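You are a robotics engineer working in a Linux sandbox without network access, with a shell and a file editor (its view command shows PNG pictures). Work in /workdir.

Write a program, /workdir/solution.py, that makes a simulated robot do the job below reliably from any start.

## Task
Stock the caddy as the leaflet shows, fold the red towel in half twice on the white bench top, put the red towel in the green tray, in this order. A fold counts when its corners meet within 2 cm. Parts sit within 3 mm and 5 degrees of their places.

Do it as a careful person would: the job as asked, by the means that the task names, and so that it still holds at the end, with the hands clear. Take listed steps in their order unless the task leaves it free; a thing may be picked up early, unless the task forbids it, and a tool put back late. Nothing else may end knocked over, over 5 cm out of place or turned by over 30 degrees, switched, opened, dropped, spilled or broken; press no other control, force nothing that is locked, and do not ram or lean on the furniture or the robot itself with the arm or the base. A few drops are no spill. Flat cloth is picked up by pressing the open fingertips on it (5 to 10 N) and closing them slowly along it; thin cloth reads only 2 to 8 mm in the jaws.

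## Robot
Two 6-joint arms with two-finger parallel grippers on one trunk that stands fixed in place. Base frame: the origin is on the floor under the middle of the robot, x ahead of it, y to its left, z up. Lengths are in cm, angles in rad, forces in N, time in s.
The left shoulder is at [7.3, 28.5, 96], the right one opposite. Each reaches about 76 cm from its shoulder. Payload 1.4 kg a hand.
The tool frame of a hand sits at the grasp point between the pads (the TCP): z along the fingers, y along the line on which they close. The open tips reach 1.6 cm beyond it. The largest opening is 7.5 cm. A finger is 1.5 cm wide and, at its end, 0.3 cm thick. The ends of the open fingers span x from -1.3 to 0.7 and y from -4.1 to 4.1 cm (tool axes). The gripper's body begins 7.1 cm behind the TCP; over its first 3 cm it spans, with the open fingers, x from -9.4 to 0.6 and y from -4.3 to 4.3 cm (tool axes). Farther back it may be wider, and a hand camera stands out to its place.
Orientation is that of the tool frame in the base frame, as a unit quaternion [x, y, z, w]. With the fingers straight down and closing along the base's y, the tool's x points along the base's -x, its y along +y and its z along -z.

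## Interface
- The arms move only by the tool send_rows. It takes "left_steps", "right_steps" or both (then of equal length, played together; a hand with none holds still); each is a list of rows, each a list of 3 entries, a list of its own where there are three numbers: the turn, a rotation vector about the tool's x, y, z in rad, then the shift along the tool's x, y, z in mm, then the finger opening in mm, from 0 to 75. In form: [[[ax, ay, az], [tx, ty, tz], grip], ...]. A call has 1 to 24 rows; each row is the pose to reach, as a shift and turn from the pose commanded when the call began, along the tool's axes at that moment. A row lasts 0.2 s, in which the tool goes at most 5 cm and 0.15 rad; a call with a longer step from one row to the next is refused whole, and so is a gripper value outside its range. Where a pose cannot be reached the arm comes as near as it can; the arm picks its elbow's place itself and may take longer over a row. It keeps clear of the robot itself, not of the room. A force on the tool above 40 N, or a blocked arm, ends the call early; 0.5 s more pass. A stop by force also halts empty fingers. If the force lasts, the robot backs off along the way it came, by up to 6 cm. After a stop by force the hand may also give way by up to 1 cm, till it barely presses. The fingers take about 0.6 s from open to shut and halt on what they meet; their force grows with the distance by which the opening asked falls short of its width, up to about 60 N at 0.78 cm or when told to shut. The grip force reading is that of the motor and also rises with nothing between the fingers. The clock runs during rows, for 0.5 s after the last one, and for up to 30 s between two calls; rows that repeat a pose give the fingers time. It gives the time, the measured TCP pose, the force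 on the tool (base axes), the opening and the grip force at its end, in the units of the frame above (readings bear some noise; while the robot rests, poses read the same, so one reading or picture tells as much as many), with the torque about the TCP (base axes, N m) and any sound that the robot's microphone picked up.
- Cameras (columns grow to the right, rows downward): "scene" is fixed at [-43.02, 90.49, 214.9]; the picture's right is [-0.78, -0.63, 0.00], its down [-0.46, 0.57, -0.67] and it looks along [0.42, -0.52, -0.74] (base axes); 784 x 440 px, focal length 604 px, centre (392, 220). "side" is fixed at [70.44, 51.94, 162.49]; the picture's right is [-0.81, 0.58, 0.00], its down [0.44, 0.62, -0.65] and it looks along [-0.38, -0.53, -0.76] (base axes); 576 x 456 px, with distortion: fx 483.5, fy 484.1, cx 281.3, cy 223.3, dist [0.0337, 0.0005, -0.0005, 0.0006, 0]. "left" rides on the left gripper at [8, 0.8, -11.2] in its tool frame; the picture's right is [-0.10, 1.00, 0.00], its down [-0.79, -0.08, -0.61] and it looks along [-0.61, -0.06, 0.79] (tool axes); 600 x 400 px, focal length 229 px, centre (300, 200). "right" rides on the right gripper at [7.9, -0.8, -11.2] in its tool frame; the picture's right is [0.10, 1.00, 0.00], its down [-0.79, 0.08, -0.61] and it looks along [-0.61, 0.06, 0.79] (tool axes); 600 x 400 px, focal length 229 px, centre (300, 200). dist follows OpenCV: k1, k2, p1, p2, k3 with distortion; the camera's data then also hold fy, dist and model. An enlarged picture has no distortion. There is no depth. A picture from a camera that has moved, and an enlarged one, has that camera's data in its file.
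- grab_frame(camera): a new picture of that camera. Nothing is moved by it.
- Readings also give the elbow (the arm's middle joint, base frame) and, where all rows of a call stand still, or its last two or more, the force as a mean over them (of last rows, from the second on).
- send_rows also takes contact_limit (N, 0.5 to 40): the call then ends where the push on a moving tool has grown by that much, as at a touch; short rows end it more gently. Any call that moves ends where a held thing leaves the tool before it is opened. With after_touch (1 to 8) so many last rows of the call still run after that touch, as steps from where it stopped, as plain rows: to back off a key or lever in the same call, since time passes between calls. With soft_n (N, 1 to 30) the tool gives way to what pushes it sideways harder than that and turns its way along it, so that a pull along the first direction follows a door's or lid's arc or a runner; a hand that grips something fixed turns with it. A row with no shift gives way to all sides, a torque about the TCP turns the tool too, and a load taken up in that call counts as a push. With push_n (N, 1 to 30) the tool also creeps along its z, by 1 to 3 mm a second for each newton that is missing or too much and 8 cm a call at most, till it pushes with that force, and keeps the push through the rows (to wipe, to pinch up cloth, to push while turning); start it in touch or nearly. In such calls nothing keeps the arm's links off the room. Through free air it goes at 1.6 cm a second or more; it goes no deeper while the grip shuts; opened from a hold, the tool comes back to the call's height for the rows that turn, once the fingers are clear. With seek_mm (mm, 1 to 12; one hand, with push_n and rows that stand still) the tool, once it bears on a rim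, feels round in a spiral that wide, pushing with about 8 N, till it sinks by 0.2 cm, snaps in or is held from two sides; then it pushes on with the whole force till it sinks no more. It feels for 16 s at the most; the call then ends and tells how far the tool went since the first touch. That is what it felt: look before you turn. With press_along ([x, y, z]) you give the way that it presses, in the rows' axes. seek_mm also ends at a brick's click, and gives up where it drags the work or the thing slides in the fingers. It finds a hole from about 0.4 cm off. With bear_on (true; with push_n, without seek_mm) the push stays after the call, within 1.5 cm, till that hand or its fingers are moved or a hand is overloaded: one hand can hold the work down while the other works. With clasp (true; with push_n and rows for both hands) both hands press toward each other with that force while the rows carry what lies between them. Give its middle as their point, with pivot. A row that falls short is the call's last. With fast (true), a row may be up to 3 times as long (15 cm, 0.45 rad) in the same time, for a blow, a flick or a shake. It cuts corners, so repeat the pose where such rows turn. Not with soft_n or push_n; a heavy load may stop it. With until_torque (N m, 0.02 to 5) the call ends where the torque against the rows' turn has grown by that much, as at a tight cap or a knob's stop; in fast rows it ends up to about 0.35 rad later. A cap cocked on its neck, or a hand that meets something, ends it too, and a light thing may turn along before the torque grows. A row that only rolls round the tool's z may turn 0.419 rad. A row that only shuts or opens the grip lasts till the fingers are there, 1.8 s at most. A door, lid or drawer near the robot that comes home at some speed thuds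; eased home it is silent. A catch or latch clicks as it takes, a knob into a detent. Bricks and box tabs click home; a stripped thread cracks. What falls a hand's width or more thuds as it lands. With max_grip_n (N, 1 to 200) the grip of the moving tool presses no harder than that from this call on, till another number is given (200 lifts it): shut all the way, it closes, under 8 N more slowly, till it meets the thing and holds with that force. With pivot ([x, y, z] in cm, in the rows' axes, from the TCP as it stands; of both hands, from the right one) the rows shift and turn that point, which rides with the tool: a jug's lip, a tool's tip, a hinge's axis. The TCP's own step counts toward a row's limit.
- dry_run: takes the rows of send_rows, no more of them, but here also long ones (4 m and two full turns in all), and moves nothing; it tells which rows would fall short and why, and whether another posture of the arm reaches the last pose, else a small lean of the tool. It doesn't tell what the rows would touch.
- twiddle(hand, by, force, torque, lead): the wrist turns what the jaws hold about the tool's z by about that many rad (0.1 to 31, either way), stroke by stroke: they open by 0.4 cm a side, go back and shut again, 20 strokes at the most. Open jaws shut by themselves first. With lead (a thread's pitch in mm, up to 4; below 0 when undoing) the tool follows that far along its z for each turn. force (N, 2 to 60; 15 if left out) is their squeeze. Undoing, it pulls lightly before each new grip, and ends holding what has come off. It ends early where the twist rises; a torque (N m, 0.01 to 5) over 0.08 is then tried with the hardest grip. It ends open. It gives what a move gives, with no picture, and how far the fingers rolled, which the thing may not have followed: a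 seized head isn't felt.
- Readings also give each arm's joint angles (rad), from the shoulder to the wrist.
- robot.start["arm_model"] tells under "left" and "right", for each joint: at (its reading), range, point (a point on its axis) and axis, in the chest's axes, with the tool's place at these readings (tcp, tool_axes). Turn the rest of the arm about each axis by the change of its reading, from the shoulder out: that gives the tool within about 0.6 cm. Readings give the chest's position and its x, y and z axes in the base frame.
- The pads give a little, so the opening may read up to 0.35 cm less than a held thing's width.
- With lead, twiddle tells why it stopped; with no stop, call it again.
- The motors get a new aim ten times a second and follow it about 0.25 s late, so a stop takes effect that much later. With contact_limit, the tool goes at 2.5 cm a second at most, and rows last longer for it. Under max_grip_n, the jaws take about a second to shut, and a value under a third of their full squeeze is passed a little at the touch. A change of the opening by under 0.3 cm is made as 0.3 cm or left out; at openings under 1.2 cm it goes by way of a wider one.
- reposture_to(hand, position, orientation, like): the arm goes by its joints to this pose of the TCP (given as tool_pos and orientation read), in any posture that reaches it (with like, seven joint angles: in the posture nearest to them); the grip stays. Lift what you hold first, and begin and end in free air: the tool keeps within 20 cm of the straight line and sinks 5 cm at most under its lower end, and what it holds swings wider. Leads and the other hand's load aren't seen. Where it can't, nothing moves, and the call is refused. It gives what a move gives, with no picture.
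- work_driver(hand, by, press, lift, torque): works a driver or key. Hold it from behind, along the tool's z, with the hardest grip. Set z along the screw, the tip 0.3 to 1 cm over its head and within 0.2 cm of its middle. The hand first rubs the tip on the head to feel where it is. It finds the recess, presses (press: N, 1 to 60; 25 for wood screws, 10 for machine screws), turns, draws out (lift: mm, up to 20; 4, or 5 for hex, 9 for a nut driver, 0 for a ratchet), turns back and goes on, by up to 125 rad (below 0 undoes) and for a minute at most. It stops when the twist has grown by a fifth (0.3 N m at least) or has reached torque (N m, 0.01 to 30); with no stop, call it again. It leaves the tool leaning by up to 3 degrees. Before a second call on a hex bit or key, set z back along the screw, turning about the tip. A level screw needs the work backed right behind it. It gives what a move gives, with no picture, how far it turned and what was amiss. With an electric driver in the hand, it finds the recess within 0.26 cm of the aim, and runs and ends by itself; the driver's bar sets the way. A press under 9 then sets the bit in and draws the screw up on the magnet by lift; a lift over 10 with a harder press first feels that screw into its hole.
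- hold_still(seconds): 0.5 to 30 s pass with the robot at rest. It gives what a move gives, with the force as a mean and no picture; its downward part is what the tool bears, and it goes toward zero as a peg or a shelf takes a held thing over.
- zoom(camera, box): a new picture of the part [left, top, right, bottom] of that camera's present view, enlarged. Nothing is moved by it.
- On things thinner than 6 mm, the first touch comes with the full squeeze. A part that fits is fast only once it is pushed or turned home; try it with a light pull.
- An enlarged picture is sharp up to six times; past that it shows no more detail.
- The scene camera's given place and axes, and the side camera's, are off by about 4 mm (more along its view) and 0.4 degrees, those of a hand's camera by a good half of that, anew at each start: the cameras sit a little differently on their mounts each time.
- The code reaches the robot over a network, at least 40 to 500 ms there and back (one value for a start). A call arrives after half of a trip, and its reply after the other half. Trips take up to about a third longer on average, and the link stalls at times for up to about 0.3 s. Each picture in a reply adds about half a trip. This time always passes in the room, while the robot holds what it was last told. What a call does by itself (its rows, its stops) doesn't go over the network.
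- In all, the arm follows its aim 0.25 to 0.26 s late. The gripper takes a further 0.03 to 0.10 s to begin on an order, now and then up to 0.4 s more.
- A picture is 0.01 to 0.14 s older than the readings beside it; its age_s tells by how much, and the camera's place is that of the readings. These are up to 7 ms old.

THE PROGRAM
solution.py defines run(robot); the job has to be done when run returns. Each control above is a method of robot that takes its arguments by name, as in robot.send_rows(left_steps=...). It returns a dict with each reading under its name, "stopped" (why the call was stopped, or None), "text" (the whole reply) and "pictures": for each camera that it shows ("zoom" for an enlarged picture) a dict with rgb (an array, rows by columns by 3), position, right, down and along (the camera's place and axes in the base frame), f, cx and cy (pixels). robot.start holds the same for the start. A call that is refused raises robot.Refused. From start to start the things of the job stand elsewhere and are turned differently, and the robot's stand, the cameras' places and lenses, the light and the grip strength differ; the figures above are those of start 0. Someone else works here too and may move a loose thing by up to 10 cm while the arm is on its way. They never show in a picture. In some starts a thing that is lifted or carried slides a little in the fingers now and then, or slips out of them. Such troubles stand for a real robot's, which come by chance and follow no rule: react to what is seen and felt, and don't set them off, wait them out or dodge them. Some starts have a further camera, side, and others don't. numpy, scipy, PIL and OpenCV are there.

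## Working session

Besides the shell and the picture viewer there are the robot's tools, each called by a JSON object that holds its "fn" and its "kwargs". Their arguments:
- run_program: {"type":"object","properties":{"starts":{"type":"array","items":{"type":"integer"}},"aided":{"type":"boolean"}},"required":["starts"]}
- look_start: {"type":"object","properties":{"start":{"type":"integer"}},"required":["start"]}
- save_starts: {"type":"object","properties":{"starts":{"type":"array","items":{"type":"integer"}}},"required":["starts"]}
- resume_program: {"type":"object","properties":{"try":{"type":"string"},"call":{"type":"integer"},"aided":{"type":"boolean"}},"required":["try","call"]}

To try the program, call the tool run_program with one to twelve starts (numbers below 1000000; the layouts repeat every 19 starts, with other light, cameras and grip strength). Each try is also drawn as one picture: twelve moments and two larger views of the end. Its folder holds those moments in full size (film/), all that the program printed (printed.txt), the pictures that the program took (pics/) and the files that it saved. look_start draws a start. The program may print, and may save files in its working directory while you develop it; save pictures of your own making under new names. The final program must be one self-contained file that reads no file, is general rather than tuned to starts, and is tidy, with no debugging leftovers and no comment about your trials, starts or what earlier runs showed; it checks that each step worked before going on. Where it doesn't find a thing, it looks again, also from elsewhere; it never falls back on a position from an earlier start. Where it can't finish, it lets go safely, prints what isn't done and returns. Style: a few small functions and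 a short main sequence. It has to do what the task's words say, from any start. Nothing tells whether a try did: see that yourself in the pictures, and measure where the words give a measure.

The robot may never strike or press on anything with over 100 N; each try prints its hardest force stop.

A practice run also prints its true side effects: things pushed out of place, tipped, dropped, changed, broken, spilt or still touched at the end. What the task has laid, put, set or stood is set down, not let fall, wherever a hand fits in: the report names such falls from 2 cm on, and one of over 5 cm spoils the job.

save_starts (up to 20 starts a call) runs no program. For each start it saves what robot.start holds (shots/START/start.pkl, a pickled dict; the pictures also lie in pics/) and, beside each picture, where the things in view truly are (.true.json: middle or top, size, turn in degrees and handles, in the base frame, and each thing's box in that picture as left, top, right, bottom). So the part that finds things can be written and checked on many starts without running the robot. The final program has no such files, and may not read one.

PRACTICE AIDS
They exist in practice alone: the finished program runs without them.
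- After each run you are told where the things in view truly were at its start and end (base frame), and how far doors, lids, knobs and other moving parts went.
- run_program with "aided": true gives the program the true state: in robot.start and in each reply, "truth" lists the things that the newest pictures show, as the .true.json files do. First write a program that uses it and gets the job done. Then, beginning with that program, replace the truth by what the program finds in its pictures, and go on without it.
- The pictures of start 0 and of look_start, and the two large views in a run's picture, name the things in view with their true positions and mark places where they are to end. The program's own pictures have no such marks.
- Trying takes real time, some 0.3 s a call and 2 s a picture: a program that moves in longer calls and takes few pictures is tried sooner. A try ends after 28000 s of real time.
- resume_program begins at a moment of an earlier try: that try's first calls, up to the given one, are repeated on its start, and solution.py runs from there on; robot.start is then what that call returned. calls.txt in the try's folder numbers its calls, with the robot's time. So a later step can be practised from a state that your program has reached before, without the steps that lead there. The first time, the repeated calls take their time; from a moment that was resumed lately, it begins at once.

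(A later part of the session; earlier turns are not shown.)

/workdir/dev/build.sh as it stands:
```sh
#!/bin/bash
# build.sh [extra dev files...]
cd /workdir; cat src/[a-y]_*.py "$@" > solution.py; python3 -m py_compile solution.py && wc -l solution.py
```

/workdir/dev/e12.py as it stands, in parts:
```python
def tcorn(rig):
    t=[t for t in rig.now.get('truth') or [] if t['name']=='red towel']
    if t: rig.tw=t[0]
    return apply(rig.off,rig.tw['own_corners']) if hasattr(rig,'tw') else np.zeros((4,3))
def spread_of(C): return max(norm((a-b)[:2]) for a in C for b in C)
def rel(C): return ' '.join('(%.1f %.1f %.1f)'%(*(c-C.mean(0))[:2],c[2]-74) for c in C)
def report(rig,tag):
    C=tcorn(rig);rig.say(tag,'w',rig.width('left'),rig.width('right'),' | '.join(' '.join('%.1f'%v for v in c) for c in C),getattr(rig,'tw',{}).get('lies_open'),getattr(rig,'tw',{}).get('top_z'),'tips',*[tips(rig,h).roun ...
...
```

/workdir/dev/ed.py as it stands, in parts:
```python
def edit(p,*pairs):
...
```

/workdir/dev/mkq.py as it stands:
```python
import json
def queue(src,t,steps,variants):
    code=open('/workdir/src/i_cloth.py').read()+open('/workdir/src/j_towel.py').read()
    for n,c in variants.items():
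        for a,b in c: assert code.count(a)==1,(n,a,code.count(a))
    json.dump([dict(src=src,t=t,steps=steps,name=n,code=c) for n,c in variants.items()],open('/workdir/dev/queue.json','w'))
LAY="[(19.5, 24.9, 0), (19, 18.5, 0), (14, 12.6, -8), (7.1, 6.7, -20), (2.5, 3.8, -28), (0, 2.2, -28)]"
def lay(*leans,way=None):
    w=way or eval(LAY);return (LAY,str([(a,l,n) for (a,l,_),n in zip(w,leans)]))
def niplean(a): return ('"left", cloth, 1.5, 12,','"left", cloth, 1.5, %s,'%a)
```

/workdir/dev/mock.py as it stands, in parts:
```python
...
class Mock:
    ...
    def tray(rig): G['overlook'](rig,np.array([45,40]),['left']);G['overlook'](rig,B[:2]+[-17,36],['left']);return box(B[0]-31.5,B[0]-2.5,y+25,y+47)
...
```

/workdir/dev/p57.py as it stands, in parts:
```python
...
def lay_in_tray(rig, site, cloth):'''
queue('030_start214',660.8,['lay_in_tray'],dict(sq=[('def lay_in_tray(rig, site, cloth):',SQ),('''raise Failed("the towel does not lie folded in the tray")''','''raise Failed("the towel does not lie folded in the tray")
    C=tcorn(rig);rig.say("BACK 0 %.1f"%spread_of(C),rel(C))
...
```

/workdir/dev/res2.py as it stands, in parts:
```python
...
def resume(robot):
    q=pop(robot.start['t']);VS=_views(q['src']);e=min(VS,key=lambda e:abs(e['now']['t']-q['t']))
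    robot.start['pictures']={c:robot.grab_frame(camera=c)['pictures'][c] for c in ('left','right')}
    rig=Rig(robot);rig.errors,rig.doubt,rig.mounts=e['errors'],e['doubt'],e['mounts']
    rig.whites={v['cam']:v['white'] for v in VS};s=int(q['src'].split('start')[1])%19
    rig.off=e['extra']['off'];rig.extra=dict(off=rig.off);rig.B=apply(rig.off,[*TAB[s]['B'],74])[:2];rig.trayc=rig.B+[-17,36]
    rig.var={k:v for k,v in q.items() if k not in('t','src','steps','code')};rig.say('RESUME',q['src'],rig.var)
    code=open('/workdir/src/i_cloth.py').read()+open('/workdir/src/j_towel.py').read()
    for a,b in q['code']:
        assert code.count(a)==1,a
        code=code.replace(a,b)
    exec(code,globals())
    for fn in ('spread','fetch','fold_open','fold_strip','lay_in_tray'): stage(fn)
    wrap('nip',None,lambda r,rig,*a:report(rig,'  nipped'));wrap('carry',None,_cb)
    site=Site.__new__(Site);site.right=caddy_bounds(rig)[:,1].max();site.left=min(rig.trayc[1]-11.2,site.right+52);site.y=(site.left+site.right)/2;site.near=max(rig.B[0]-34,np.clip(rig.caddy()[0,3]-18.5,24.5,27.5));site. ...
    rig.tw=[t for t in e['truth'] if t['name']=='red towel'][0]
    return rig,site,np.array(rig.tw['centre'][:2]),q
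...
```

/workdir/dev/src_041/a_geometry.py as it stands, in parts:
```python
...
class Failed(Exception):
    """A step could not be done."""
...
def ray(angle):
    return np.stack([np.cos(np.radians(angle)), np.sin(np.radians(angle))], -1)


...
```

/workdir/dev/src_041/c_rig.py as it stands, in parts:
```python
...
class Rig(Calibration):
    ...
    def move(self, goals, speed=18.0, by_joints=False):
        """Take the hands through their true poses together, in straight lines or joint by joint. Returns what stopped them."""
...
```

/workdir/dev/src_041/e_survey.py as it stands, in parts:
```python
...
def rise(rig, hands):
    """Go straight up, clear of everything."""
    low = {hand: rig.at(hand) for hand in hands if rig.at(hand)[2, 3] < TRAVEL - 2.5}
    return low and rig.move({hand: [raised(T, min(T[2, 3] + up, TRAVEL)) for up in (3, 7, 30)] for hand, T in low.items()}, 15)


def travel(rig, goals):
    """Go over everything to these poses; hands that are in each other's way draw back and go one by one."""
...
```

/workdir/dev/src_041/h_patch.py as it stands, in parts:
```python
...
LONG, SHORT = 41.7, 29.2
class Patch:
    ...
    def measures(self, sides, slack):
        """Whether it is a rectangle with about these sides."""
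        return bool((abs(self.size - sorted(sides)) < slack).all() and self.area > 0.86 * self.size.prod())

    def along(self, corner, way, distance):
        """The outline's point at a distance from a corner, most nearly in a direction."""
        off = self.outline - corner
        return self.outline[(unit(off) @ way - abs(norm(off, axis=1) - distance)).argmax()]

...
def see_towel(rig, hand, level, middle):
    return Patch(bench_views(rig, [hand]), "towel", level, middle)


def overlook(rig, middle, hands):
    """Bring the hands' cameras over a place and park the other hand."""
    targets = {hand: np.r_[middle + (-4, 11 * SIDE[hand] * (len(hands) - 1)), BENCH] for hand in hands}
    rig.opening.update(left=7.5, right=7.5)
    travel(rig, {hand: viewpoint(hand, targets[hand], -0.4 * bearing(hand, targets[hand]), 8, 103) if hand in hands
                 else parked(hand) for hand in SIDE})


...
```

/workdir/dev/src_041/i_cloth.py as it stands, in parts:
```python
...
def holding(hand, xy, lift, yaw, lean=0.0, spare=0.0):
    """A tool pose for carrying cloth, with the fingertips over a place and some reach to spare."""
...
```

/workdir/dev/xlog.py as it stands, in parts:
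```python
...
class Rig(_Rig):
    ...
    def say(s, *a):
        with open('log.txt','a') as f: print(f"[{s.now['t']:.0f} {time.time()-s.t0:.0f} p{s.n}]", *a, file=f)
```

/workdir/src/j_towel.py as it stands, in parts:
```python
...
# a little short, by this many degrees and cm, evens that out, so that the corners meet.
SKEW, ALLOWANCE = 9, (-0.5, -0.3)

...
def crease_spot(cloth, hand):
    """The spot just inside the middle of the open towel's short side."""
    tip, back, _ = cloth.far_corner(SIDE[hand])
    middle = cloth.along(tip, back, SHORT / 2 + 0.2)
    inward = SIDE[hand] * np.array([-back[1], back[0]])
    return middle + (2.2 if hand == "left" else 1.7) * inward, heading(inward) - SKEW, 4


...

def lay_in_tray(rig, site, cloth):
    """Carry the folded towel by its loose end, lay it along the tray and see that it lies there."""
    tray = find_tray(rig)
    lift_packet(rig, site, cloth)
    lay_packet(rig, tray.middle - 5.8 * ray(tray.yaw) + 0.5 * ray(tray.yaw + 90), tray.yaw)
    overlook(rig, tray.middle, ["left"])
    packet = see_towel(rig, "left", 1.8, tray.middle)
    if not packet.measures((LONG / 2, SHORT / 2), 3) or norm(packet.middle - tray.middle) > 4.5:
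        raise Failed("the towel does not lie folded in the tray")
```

```bash
cd /workdir; grep -hE "\]   press left [0-9]" runs/030_*/log.txt | sed -E 's/^\[[^]]*\] //' | cut -c1-150 | tail -36; sed -n 1,40p src/h_patch.py; sed -n 85,131p src/h_patch.py
```

```text
  press left 1.1/2 | 0.2/2 | 0.1/4 | 0.0/8 | -0.0/13
  press left 1.7/1 | 0.9/2 | 0.7/6 | 0.6/7 | 0.7/8 | 0.6/10
  press left 1.0/2 | 0.3/1 | -0.0/6 | -0.2/11 | -0.3/17
  press left 1.7/1 | 0.8/1 | 0.5/3 | 0.4/6 | 0.3/9
  press left 1.1/3 | 0.2/0 | -0.0/4 | -0.0/7 | -0.1/11
  press left 1.6/1 | 0.9/1 | 0.7/2 | 0.6/5 | 0.6/7 | 0.6/11
  press left 1.1/2 | 0.3/1 | 0.1/6 | 0.1/11 | 0.0/16
  press left 1.6/0 | 0.8/1 | 0.3/1 | 0.2/9 | 0.1/8
  press left 1.7/2 | 1.0/2 | 0.7/4 | 0.7/6 | 0.6/11
  press left 1.1/1 | 0.4/2 | 0.2/5 | 0.1/10 | 0.1/14
  press left 1.0/1 | 0.2/1 | -0.0/8 | -0.1/19
  press left 1.6/1 | 0.7/0 | 0.6/5 | 0.6/8 | 0.5/10
  press left 1.1/1 | 0.2/1 | 0.0/4 | 0.0/8 | -0.0/9
  press left 1.8/3 | 0.9/0 | 0.6/3 | 0.6/6 | 0.6/9 | 0.6/11
  press left 0.9/2 | 0.1/1 | -0.1/8 | -0.2/12 | -0.2/16
  press left 1.9/2 | 1.0/3 | 0.5/3 | 0.4/7 | 0.3/9
  press left 1.1/2 | 0.3/2 | 0.1/7 | 0.0/15
  press left 1.2/0 | 0.5/5 | 0.4/12
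  press left 1.0/1 | 0.3/4 | 0.1/10 | 0.0/17
  press left 1.1/1 | 0.7/4 | 0.5/9 | 0.4/14
  press left 1.2/3 | 0.3/3 | 0.2/9 | 0.1/13 | 0.1/18
  press left 1.2/3 | 0.5/5 | 0.4/16
  press left 1.7/0 | 0.9/1 | 0.7/5 | 0.7/8 | 0.6/11
  press left 1.1/3 | 0.2/1 | -0.0/3 | -0.1/7 | -0.1/10
  press left 1.7/2 | 0.9/2 | 0.6/3 | 0.6/4 | 0.5/6 | 0.5/12
  press left 1.1/1 | 0.4/2 | 0.2/5 | 0.2/8 | 0.1/13
  press left 0.9/2 | 0.1/2 | -0.0/10 | -0.1/15
  press left 1.7/1 | 0.9/2 | 0.5/2 | 0.5/6 | 0.5/10
  press left 1.1/0 | 0.5/2 | 0.4/3 | 0.3/9 | 0.2/12
  press left 1.1/1 | 0.6/3 | 0.4/9 | 0.3/15
  press left 1.1/2 | 0.4/8 | 0.3/17
  press left 1.1/1 | 0.5/4 | 0.4/7 | 0.3/9 | 0.2/15
  press left 1.1/2 | 0.4/-1 | 0.1/3 | 0.1/5 | 0.0/10
  press left 1.8/1 | 0.8/2 | 0.5/4 | 0.5/5 | 0.5/8 | 0.4/13


# ---------------------------------------------------------------- seeing the towel and the tray

LONG, SHORT = 41.7, 29.2


class Patch:
    """The outline, on a level over the bench, of a large thing near a place that has a colour. Near views count most."""

    def __init__(self, views, colour, level, middle, span=36):
        axis, shares, weights = np.linspace(-span, span, 601), [], []
        plan = grid(middle[0] + axis, middle[1] + axis, [BENCH + level])[:, :, 0]
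        for view in views:
            uv = view.project(plan)
            shares.append(cv2.morphologyEx(view.sample(view.like(colour), uv), cv2.MORPH_CLOSE, np.ones((5, 5))))
            inside = np.clip(cv2.distanceTransform(np.uint8(view.clear(uv)), cv2.DIST_L2, 3) / 25 - 0.1, 0, 1)
            weights.append(inside ** 2 * (40 / norm(plan - view.T[:3, 3], axis=2)) ** 8)
        seen = np.sum(weights, 0)
        contours, _ = cv2.findContours(np.uint8(np.sum(np.multiply(shares, weights), 0) > 0.5 * seen), cv2.RETR_EXTERNAL, cv2.CHAIN_APPROX_NONE)
        j, i = max(contours, default=np.zeros((1, 1, 2), int),
                   key=lambda ring: cv2.contourArea(ring) / (25 - min(cv2.pointPolygonTest(ring, (300, 300), True), 0)))[:, 0].T
        self.outline = plan[i, j, :2].astype(np.float32)
        self.area = cv2.contourArea(self.outline)
        if self.area < 8:
            raise Failed(f"the {colour} is not to be seen")
        self.whole = not ndimage.maximum_filter(seen < 0.02, 9, mode="constant", cval=True)[i, j].any()
        middle, size, yaw = cv2.minAreaRect(self.outline)
        self.middle, self.size = np.array(middle), np.array(sorted(size))
        self.yaw = (yaw + 90 * (size[1] > size[0]) + 90) % 180 - 90

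    def measures(self, sides, slack):
        """Whether it is a rectangle with about these sides."""
        return bool((abs(self.size - sorted(sides)) < slack).all() and self.area > 0.86 * self.size.prod())

    def along(self, corner, way, distance):
        """The outline's point at a distance from a corner, most nearly in a direction."""
        off = self.outline - corner
        return self.outline[(unit(off) @ way - abs(norm(off, axis=1) - distance)).argmax()]

def bench_views(rig, hands):
    views = [rig.look(hand) for hand in hands]
    for view in views:
        hide_stock(rig, view, POCKETS)
    return views


def see_towel(rig, hand, level, middle):
    return Patch(bench_views(rig, [hand]), "towel", level, middle)


def overlook(rig, middle, hands):
    """Bring the hands' cameras over a place and park the other hand."""
    targets = {hand: np.r_[middle + (-4, 11 * SIDE[hand] * (len(hands) - 1)), BENCH] for hand in hands}
    rig.opening.update(left=7.5, right=7.5)
    travel(rig, {hand: viewpoint(hand, targets[hand], -0.4 * bearing(hand, targets[hand]), 8, 103) if hand in hands
                 else parked(hand) for hand in SIDE})


def search(rig, colour, level, hands, places):
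    """Look for a patch at these places in turn, and go on looking round it until all of it has been seen."""
    for middle in places:
        views = []
        try:
            for aside in ((0, 0), (6, 0), (-5, 0), (0, 7), (0, -7)):
                overlook(rig, np.clip(np.add(middle, aside), (28, -25), (62, 60)), hands)
                views += bench_views(rig, hands)
                patch = Patch(views, colour, level, middle)
                middle = patch.middle
                if patch.whole:
                    break
            if patch.area > 150:
                return patch
        except Failed:
            continue
    raise Failed(f"the {colour} is not to be seen")


def find_towel(rig, middle):
    return search(rig, "towel", 0.5, SIDE, [middle, (35, 15), (55, -10), (55, 25)])


def find_tray(rig):
    return search(rig, "tray", 3.5, ["left"], [(45, 40), (35, 55), (58, 25), (35, 15)])


def bench_edge(rig, y):
```

```bash
cd /workdir; cat src/k_main.py; grep -n "def travel" -A24 src/f_plan.py; grep -n "def rise" -A8 src/*.py; grep -h "TRAY" runs/030_*/log.txt | sed -E 's/^\[[^]]*\] //' | head -8; sed -n '/def grip/,/def picture/p' src/c_rig.py
```

```text
# ---------------------------------------------------------------- the job

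def withdraw(rig):
    """Let go of whatever is still held and take the hands clear."""
    set_down(rig)
    rig.opening.update(left=7.5, right=7.5)
    travel(rig, {hand: parked(hand) for hand in SIDE})


def finish_towel(rig):
    """Fold the towel and lay it in the tray; should it come undone on the way, it is folded anew."""
    site = Site(rig)
    for tries_left in (2, 1, 0):
        packet = fold_towel(rig, site)
        try:
            return lay_in_tray(rig, site, packet)
        except Failed:
            trail_down(rig, site)
            if not tries_left:
                raise


def run(robot):
    rig, to_do = Rig(robot), ["stocking the caddy", "putting the folded towel in the tray"]
    try:
        find_caddy(rig)
        calibrate(rig)
        stock_caddy(rig)
        to_do.pop(0)
        finish_towel(rig)
        print("Done: the caddy is stocked and the towel lies folded in the tray.")
    except (Failed, robot.Refused) as reason:
        print(f"Not done: {', '.join(to_do)}; {reason}.")
    with suppress(Failed, robot.Refused):
        withdraw(rig)
src/e_survey.py:26:def rise(rig, hands):
src/e_survey.py-27-    """Go straight up, clear of everything."""
src/e_survey.py-28-    low = {hand: rig.at(hand) for hand in hands if rig.at(hand)[2, 3] < TRAVEL - 2.5}
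src/e_survey.py-29-    return low and rig.move({hand: [raised(T, min(T[2, 3] + up, TRAVEL)) for up in (3, 7, 30)] for hand, T in low.items()}, 15)
src/e_survey.py-30-
src/e_survey.py-31-
src/e_survey.py-32-def travel(rig, goals):
src/e_survey.py-33-    """Go over everything to these poses; hands that are in each other's way draw back and go one by one."""
src/e_survey.py-34-    stopped = rise(rig, goals) or rig.move({hand: [T] for hand, T in goals.items()}, 22, by_joints=True)
TRAY [-0.68  0.51] [22.08 29.4 ] 0.0 True
TRAY [-0.62  0.57] [22.2  29.52] 0.0 True
TRAY [-0.64  0.81] [22.41 29.52] -0.5 True
TRAY [-0.74  1.  ] [22.2 29.4] 0.0 True
TRAY [-1.27  0.44] [22.44 29.76] 0.0 True
TRAY [-1.23  0.55] [22.08 29.88] 0.0 True
TRAY [-0.1   0.35] [22.32 30.  ] 0.0 True
TRAY [-0.04  0.32] [22.37 29.92] -0.5 True
    def grip(self, hands, openings, **options):
        return self.send({hand: [np.eye(4)] * (len(openings) + 1) for hand in hands}, openings, **options)

    def picture(self, camera, points):
```

```bash
cd /workdir/dev; cat > p58.py <<'E'
from ed import edit
edit('/workdir/src/j_towel.py',
('SKEW, ALLOWANCE = 9, (-0.5, -0.3)','SKEW, ALLOWANCE = 9, (-0.7, -0.3)'),
('middle = cloth.along(tip, back, SHORT / 2 + 0.2)','middle = cloth.along(tip, back, SHORT / 2 + 0.15 * (hand == "right"))'),
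('''def lay_in_tray(rig, site, cloth):
    """Carry the folded towel by its loose end, lay it along the tray and see that it lies there."""
''','''def see_packet(rig, tray):
    overlook(rig, tray.middle, ["left"])
    packet = see_towel(rig, "left", 1.8, tray.middle)
    if not packet.measures((LONG / 2, SHORT / 2), 3) or norm(packet.middle - tray.middle) > 4.5:
        raise Failed("the towel does not lie folded in the tray")
    return packet


def square_up(rig, tray, packet):
    """Nudge the loose corners from their end with the shut fingers, if these fit in, so that no layer stands out."""
    axes = np.array([ray(tray.yaw), ray(tray.yaw + 90)])
    ahead, aside = axes @ (packet.outline - tray.middle).T
    side = aside[ahead < ahead.min() + 4].max()
    end = ahead[aside > side - 4].min()
    room = end + tray.size[1] / 2 - 0.7
    if room < 2.4:
        return
    start = end - min(0.45 * room, 1.7)
    way = [(start, 19), (start, 4.5), (start, 0.9), (end + 2.8, 0.9), (start + 0.6, 0.9)]
    poses = [holding("left", tray.middle + (ahead, side - 1.6) @ axes, lift, tray.yaw + 90) for ahead, lift in way]
    rig.opening["left"] = 0.0
    travel(rig, {"left": poses[0]})
    for T, speed in zip(poses[1:], (12, 4, 3, 4)):
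        if rig.move({"left": [T]}, speed):
            break
    rise(rig, ["left"])


def lay_in_tray(rig, site, cloth):
    """Carry the folded towel by its loose end, lay it along the tray, square it up and see that it lies there."""
'''),
('''    overlook(rig, tray.middle, ["left"])
    packet = see_towel(rig, "left", 1.8, tray.middle)
    if not packet.measures((LONG / 2, SHORT / 2), 3) or norm(packet.middle - tray.middle) > 4.5:
        raise Failed("the towel does not lie folded in the tray")
''' if False else '''tray.yaw)
    overlook(rig, tray.middle, ["left"])
    packet = see_towel(rig, "left", 1.8, tray.middle)
    if not packet.measures((LONG / 2, SHORT / 2), 3) or norm(packet.middle - tray.middle) > 4.5:
        raise Failed("the towel does not lie folded in the tray")
''','''tray.yaw)
    square_up(rig, tray, see_packet(rig, tray))
    see_packet(rig, tray)
'''))
E
PYTHONPATH=. python3 p58.py; tail -45 ../src/j_towel.py; sed -n '/^def travel/,/^def [a-z]*(.*/p' ../src/e_survey.py; sed -n '/def send/,/def route/p' ../src/c_rig.py
```

```text
    along = ray(yaw)
    way = [(19.5, 24.9, 0), (19, 18.5, 0), (14, 12.6, -8), (7.1, 6.7, -20), (2.5, 3.8, -28), (0, 2.2, -28)]
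    stages = [in_left(end + ahead * along, lift, yaw + 90, lean) for ahead, lift, lean in way]
    carry(rig, [in_left((tips(rig, "left")[:2] + end + 16 * along) / 2, 26, (yaw + 90) / 2, 0), stages[0]], 12)
    for part in (stages[:2], stages[2:4], stages[4:]):
        carry(rig, part, 8)
    rig.grip(["left"], [1.3, 2.2, 3.2])
    rig.shift(["left"], [(*(-1.5 * along), 4)], 6)


def see_packet(rig, tray):
    overlook(rig, tray.middle, ["left"])
    packet = see_towel(rig, "left", 1.8, tray.middle)
    if not packet.measures((LONG / 2, SHORT / 2), 3) or norm(packet.middle - tray.middle) > 4.5:
        raise Failed("the towel does not lie folded in the tray")
    return packet


def square_up(rig, tray, packet):
    """Nudge the loose corners from their end with the shut fingers, if these fit in, so that no layer stands out."""
    axes = np.array([ray(tray.yaw), ray(tray.yaw + 90)])
    ahead, aside = axes @ (packet.outline - tray.middle).T
    side = aside[ahead < ahead.min() + 4].max()
    end = ahead[aside > side - 4].min()
    room = end + tray.size[1] / 2 - 0.7
    if room < 2.4:
        return
    start = end - min(0.45 * room, 1.7)
    way = [(start, 19), (start, 4.5), (start, 0.9), (end + 2.8, 0.9), (start + 0.6, 0.9)]
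    poses = [holding("left", tray.middle + (ahead, side - 1.6) @ axes, lift, tray.yaw + 90) for ahead, lift in way]
    rig.opening["left"] = 0.0
    travel(rig, {"left": poses[0]})
    for T, speed in zip(poses[1:], (12, 4, 3, 4)):
        if rig.move({"left": [T]}, speed):
            break
    rise(rig, ["left"])


def lay_in_tray(rig, site, cloth):
    """Carry the folded towel by its loose end, lay it along the tray, square it up and see that it lies there."""
    tray = find_tray(rig)
    lift_packet(rig, site, cloth)
    lay_packet(rig, tray.middle - 5.8 * ray(tray.yaw) + 0.5 * ray(tray.yaw + 90), tray.yaw)
    square_up(rig, tray, see_packet(rig, tray))
    see_packet(rig, tray)
def travel(rig, goals):
    """Go over everything to these poses; hands that are in each other's way draw back and go one by one."""
    stopped = rise(rig, goals) or rig.move({hand: [T] for hand, T in goals.items()}, 22, by_joints=True)
    if stopped and len(goals) > 1:
        for hand in goals:
            travel(rig, {hand: parked(hand)})
        return any([travel(rig, {hand: T}) for hand, T in goals.items()])
    return stopped


def parked(hand):
    def send(self, paths, openings=None, **options):
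        """Play each hand's poses, the first being where it is. Returns why it stopped, if it did.

        Rows count from the last command, so whatever the arm hangs behind that is made up for on the way.
        """
        rows = {}
        for hand, path in paths.items():
            grips = [self.opening[hand]] * len(path) if openings is None else openings
            rows[hand + "_steps"] = [row(twist(inv(path[0]) @ T), grip) for T, grip in zip(path[1:], grips)]
            self.opening[hand] = grips[-1]
        self.now = self.robot.send_rows(**rows, **options)
        return self.now["stopped"]

    def route(self, goals, speed, by_joints):
```

```bash
cd /workdir/dev; cat > p59.py <<'E'
from ed import edit
edit('/workdir/src/j_towel.py',
('''    rig.opening["left"] = 0.0
    travel(rig, {"left": poses[0]})
    for T, speed in zip(poses[1:], (12, 4, 3, 4)):
        if rig.move({"left": [T]}, speed):
            break
    rise(rig, ["left"])
''','''    rig.opening["left"] = 0.0
    stopped = travel(rig, {"left": poses[0]})
    for T, speed in zip(poses[1:], (12, 4, 3, 4)):
        stopped = stopped or rig.move({"left": [T]}, speed)
    rise(rig, ["left"])
'''))
from mkq import *
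queue('030_start214',660.8,['lay_in_tray'],dict(sq=[('''    if room < 2.4:''','''    C=tcorn(rig);rig.say("BACK 0 %.1f"%spread_of(C),rel(C),'seen',tray.middle+(end,side)@axes,'true',C[:,0].min(),C[:,1].max(),'room',room)
    if room < 2.4:'''),('''rig.move({"left": [T]}, speed)
''','''rig.move({"left": [T]}, speed);report(rig,"  sq")
''')]))
E
PYTHONPATH=. python3 p59.py; ./build.sh dev/xlog.py dev/tab.py dev/wr.py dev/e12.py dev/res2.py
```

```text
2049 solution.py
```

{"fn": "resume_program", "kwargs": {"try": "030_start214", "call": 407, "aided": true}}

```text
start 214: the program ran to its end; ended at 734 s after 39 calls; force stops 0; side effects: none; picture: runs/047_start214/film.png
truly, at the start (base frame, cm): signal horn middle [38.7, -37.9, 80.2], turned -164.0 degrees; sun lotion bottle middle [38.5, -25.9, 80.0], turned 5.0 degrees; sting spray can middle [44.7, -14.1, 79.4], turned 69.0 degrees; lesson wax block middle [30.8, -43.3, 76.7], turned 36.0 degrees; lesson wax block middle [35.2, -52.4, 76.7], turned 139.0 degrees; face zinc stick middle [49.6, -49.6, 77.5], turned -108.0 degrees; face zinc stick middle [33.3, -15.6, 77.5], turned -74.0 degrees; face zinc stick middle [27.7, -24.2, 77.5], turned 27.0 degrees; face zinc stick middle [32.7, -25.5, 77.5], turned 79.0 degrees; red towel middle [43.8, 1.0, 75.9], its own corners [[32.8, 6.3, 74.3], [47.3, 5.9, 74.3], [58.4, -0.4, 76.7], [34.2, -13.5, 74.3]], 35% lying open; white bench top top [61.6, 7.0, 74.0], turned -90.0 degrees; green tray top [44.6, 43.0, 74.4], turned -90.0 degrees; lesson caddy middle [53.1, -30.5, 75.5], turned -90.0 degrees
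truly, at the end (base frame, cm): signal horn middle [59.2, -23.6, 81.0], turned -94.0 degrees; sun lotion bottle middle [59.1, -30.5, 80.8], turned -6.0 degrees; sting spray can middle [59.2, -37.4, 80.2], turned 39.0 degrees; lesson wax block middle [53.0, -25.6, 77.5], turned -90.0 degrees; lesson wax block middle [52.9, -35.5, 77.5], turned 91.0 degrees; face zinc stick middle [47.2, -22.5, 78.3], turned -37.0 degrees; face zinc stick middle [47.2, -27.9, 78.3], turned -53.0 degrees; face zinc stick middle [47.2, -33.1, 78.3], turned 27.0 degrees; face zinc stick middle [47.2, -38.6, 78.3], turned 59.0 degrees; red towel middle [44.6, 43.4, 75.6], its own corners [[36.2, 50.3, 74.7], [34.8, 51.2, 75.0], [34.9, 50.5, 75.9], [35.7, 50.9, 76.4]], 26% lying open; white bench top top [61.6, 7.0, 74.0], turned -90.0 degrees; green tray top [44.6, 43.0, 74.4], turned -90.0 degrees; green tray middle [44.6, 43.0, 76.0], turned -90.0 degrees; lesson caddy middle [53.1, -30.5, 75.5], turned -90.0 degrees
```

```bash
cd /workdir/dev; ./build.sh; tail -9 ../runs/047_start214/log.txt | cut -c1-220
```

```text
1878 solution.py
[704 196 p6]   carried w 1.1 7.49 39.9 48.2 78.6 | 39.7 49.4 80.5 | 40.2 49.1 81.5 | 41.8 50.0 83.6 0.2 84.5 tips [43.9 43.4 80. ]
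[706 211 p6]   carried w 1.1 7.49 35.4 49.2 74.7 | 34.3 49.8 76.0 | 34.7 49.7 77.1 | 35.8 50.6 79.5 0.23 80.7 tips [38.7 44.1 76.4]
[715 244 p7] BACK 0 1.8 (0.8 -0.5 0.7) (-0.6 0.6 1.1) (-0.6 -0.1 1.9) (0.4 0.1 2.5) seen [33.6  51.58] true 33.80405755202121 51.40626648813823 room 4.0999963760375975
[721 250 p7]   sq w 0.0 7.49 35.2 50.3 74.7 | 33.8 51.4 75.1 | 33.8 50.7 75.9 | 34.8 50.9 76.5 0.26 78.2 tips [31.8 50.  78.5]
[723 254 p7]   sq w 0.0 7.49 35.2 50.3 74.7 | 33.8 51.4 75.1 | 33.8 50.7 75.9 | 34.8 50.9 76.5 0.26 78.2 tips [31.9 50.1 75. ]
[725 261 p7]   sq w 0.0 7.49 37.6 50.3 74.7 | 36.6 51.3 74.8 | 36.8 50.6 75.8 | 37.1 50.8 77.2 0.24 79.3 tips [36.2 49.9 74.8]
[727 269 p7]   sq w 0.0 7.49 35.4 50.3 74.7 | 34.0 51.2 75.0 | 34.1 50.5 75.9 | 34.9 50.9 76.4 0.26 78.2 tips [32.7 49.9 74.6]
[733 276 p8] <lay_in_tray w 7.49 7.49 35.4 50.3 74.7 | 34.0 51.2 75.0 | 34.1 50.5 75.9 | 34.9 50.9 76.4 0.26 78.2 tips
[733 276 p8] END 1.7 (0.8 -0.4 0.7) (-0.6 0.5 1.0) (-0.5 -0.2 1.9) (0.3 0.2 2.4) K [-9.24  7.7 ]
```

```bash
cd /workdir/dev; cp src_041/j_towel.py ../src/j_towel.py; cat > p60.py <<'E'
from ed import edit
edit('/workdir/src/j_towel.py',
('SKEW, ALLOWANCE = 9, (-0.5, -0.3)','SKEW, ALLOWANCE = 9, (-0.7, -0.35)'),
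('middle = cloth.along(tip, back, SHORT / 2 + 0.2)','middle = cloth.along(tip, back, SHORT / 2 + (0.0 if hand == "left" else 0.15))'))
E
PYTHONPATH=. python3 p60.py; ./build.sh; diff solution_041.py ../solution.py; cp ../solution.py solution_048.py; cp -r ../src src_048
```

```text
1853 solution.py
1553c1553
< SKEW, ALLOWANCE = 9, (-0.5, -0.3)
---
> SKEW, ALLOWANCE = 9, (-0.7, -0.35)
1673c1673
<     middle = cloth.along(tip, back, SHORT / 2 + 0.2)
---
>     middle = cloth.along(tip, back, SHORT / 2 + (0.0 if hand == "left" else 0.15))
```

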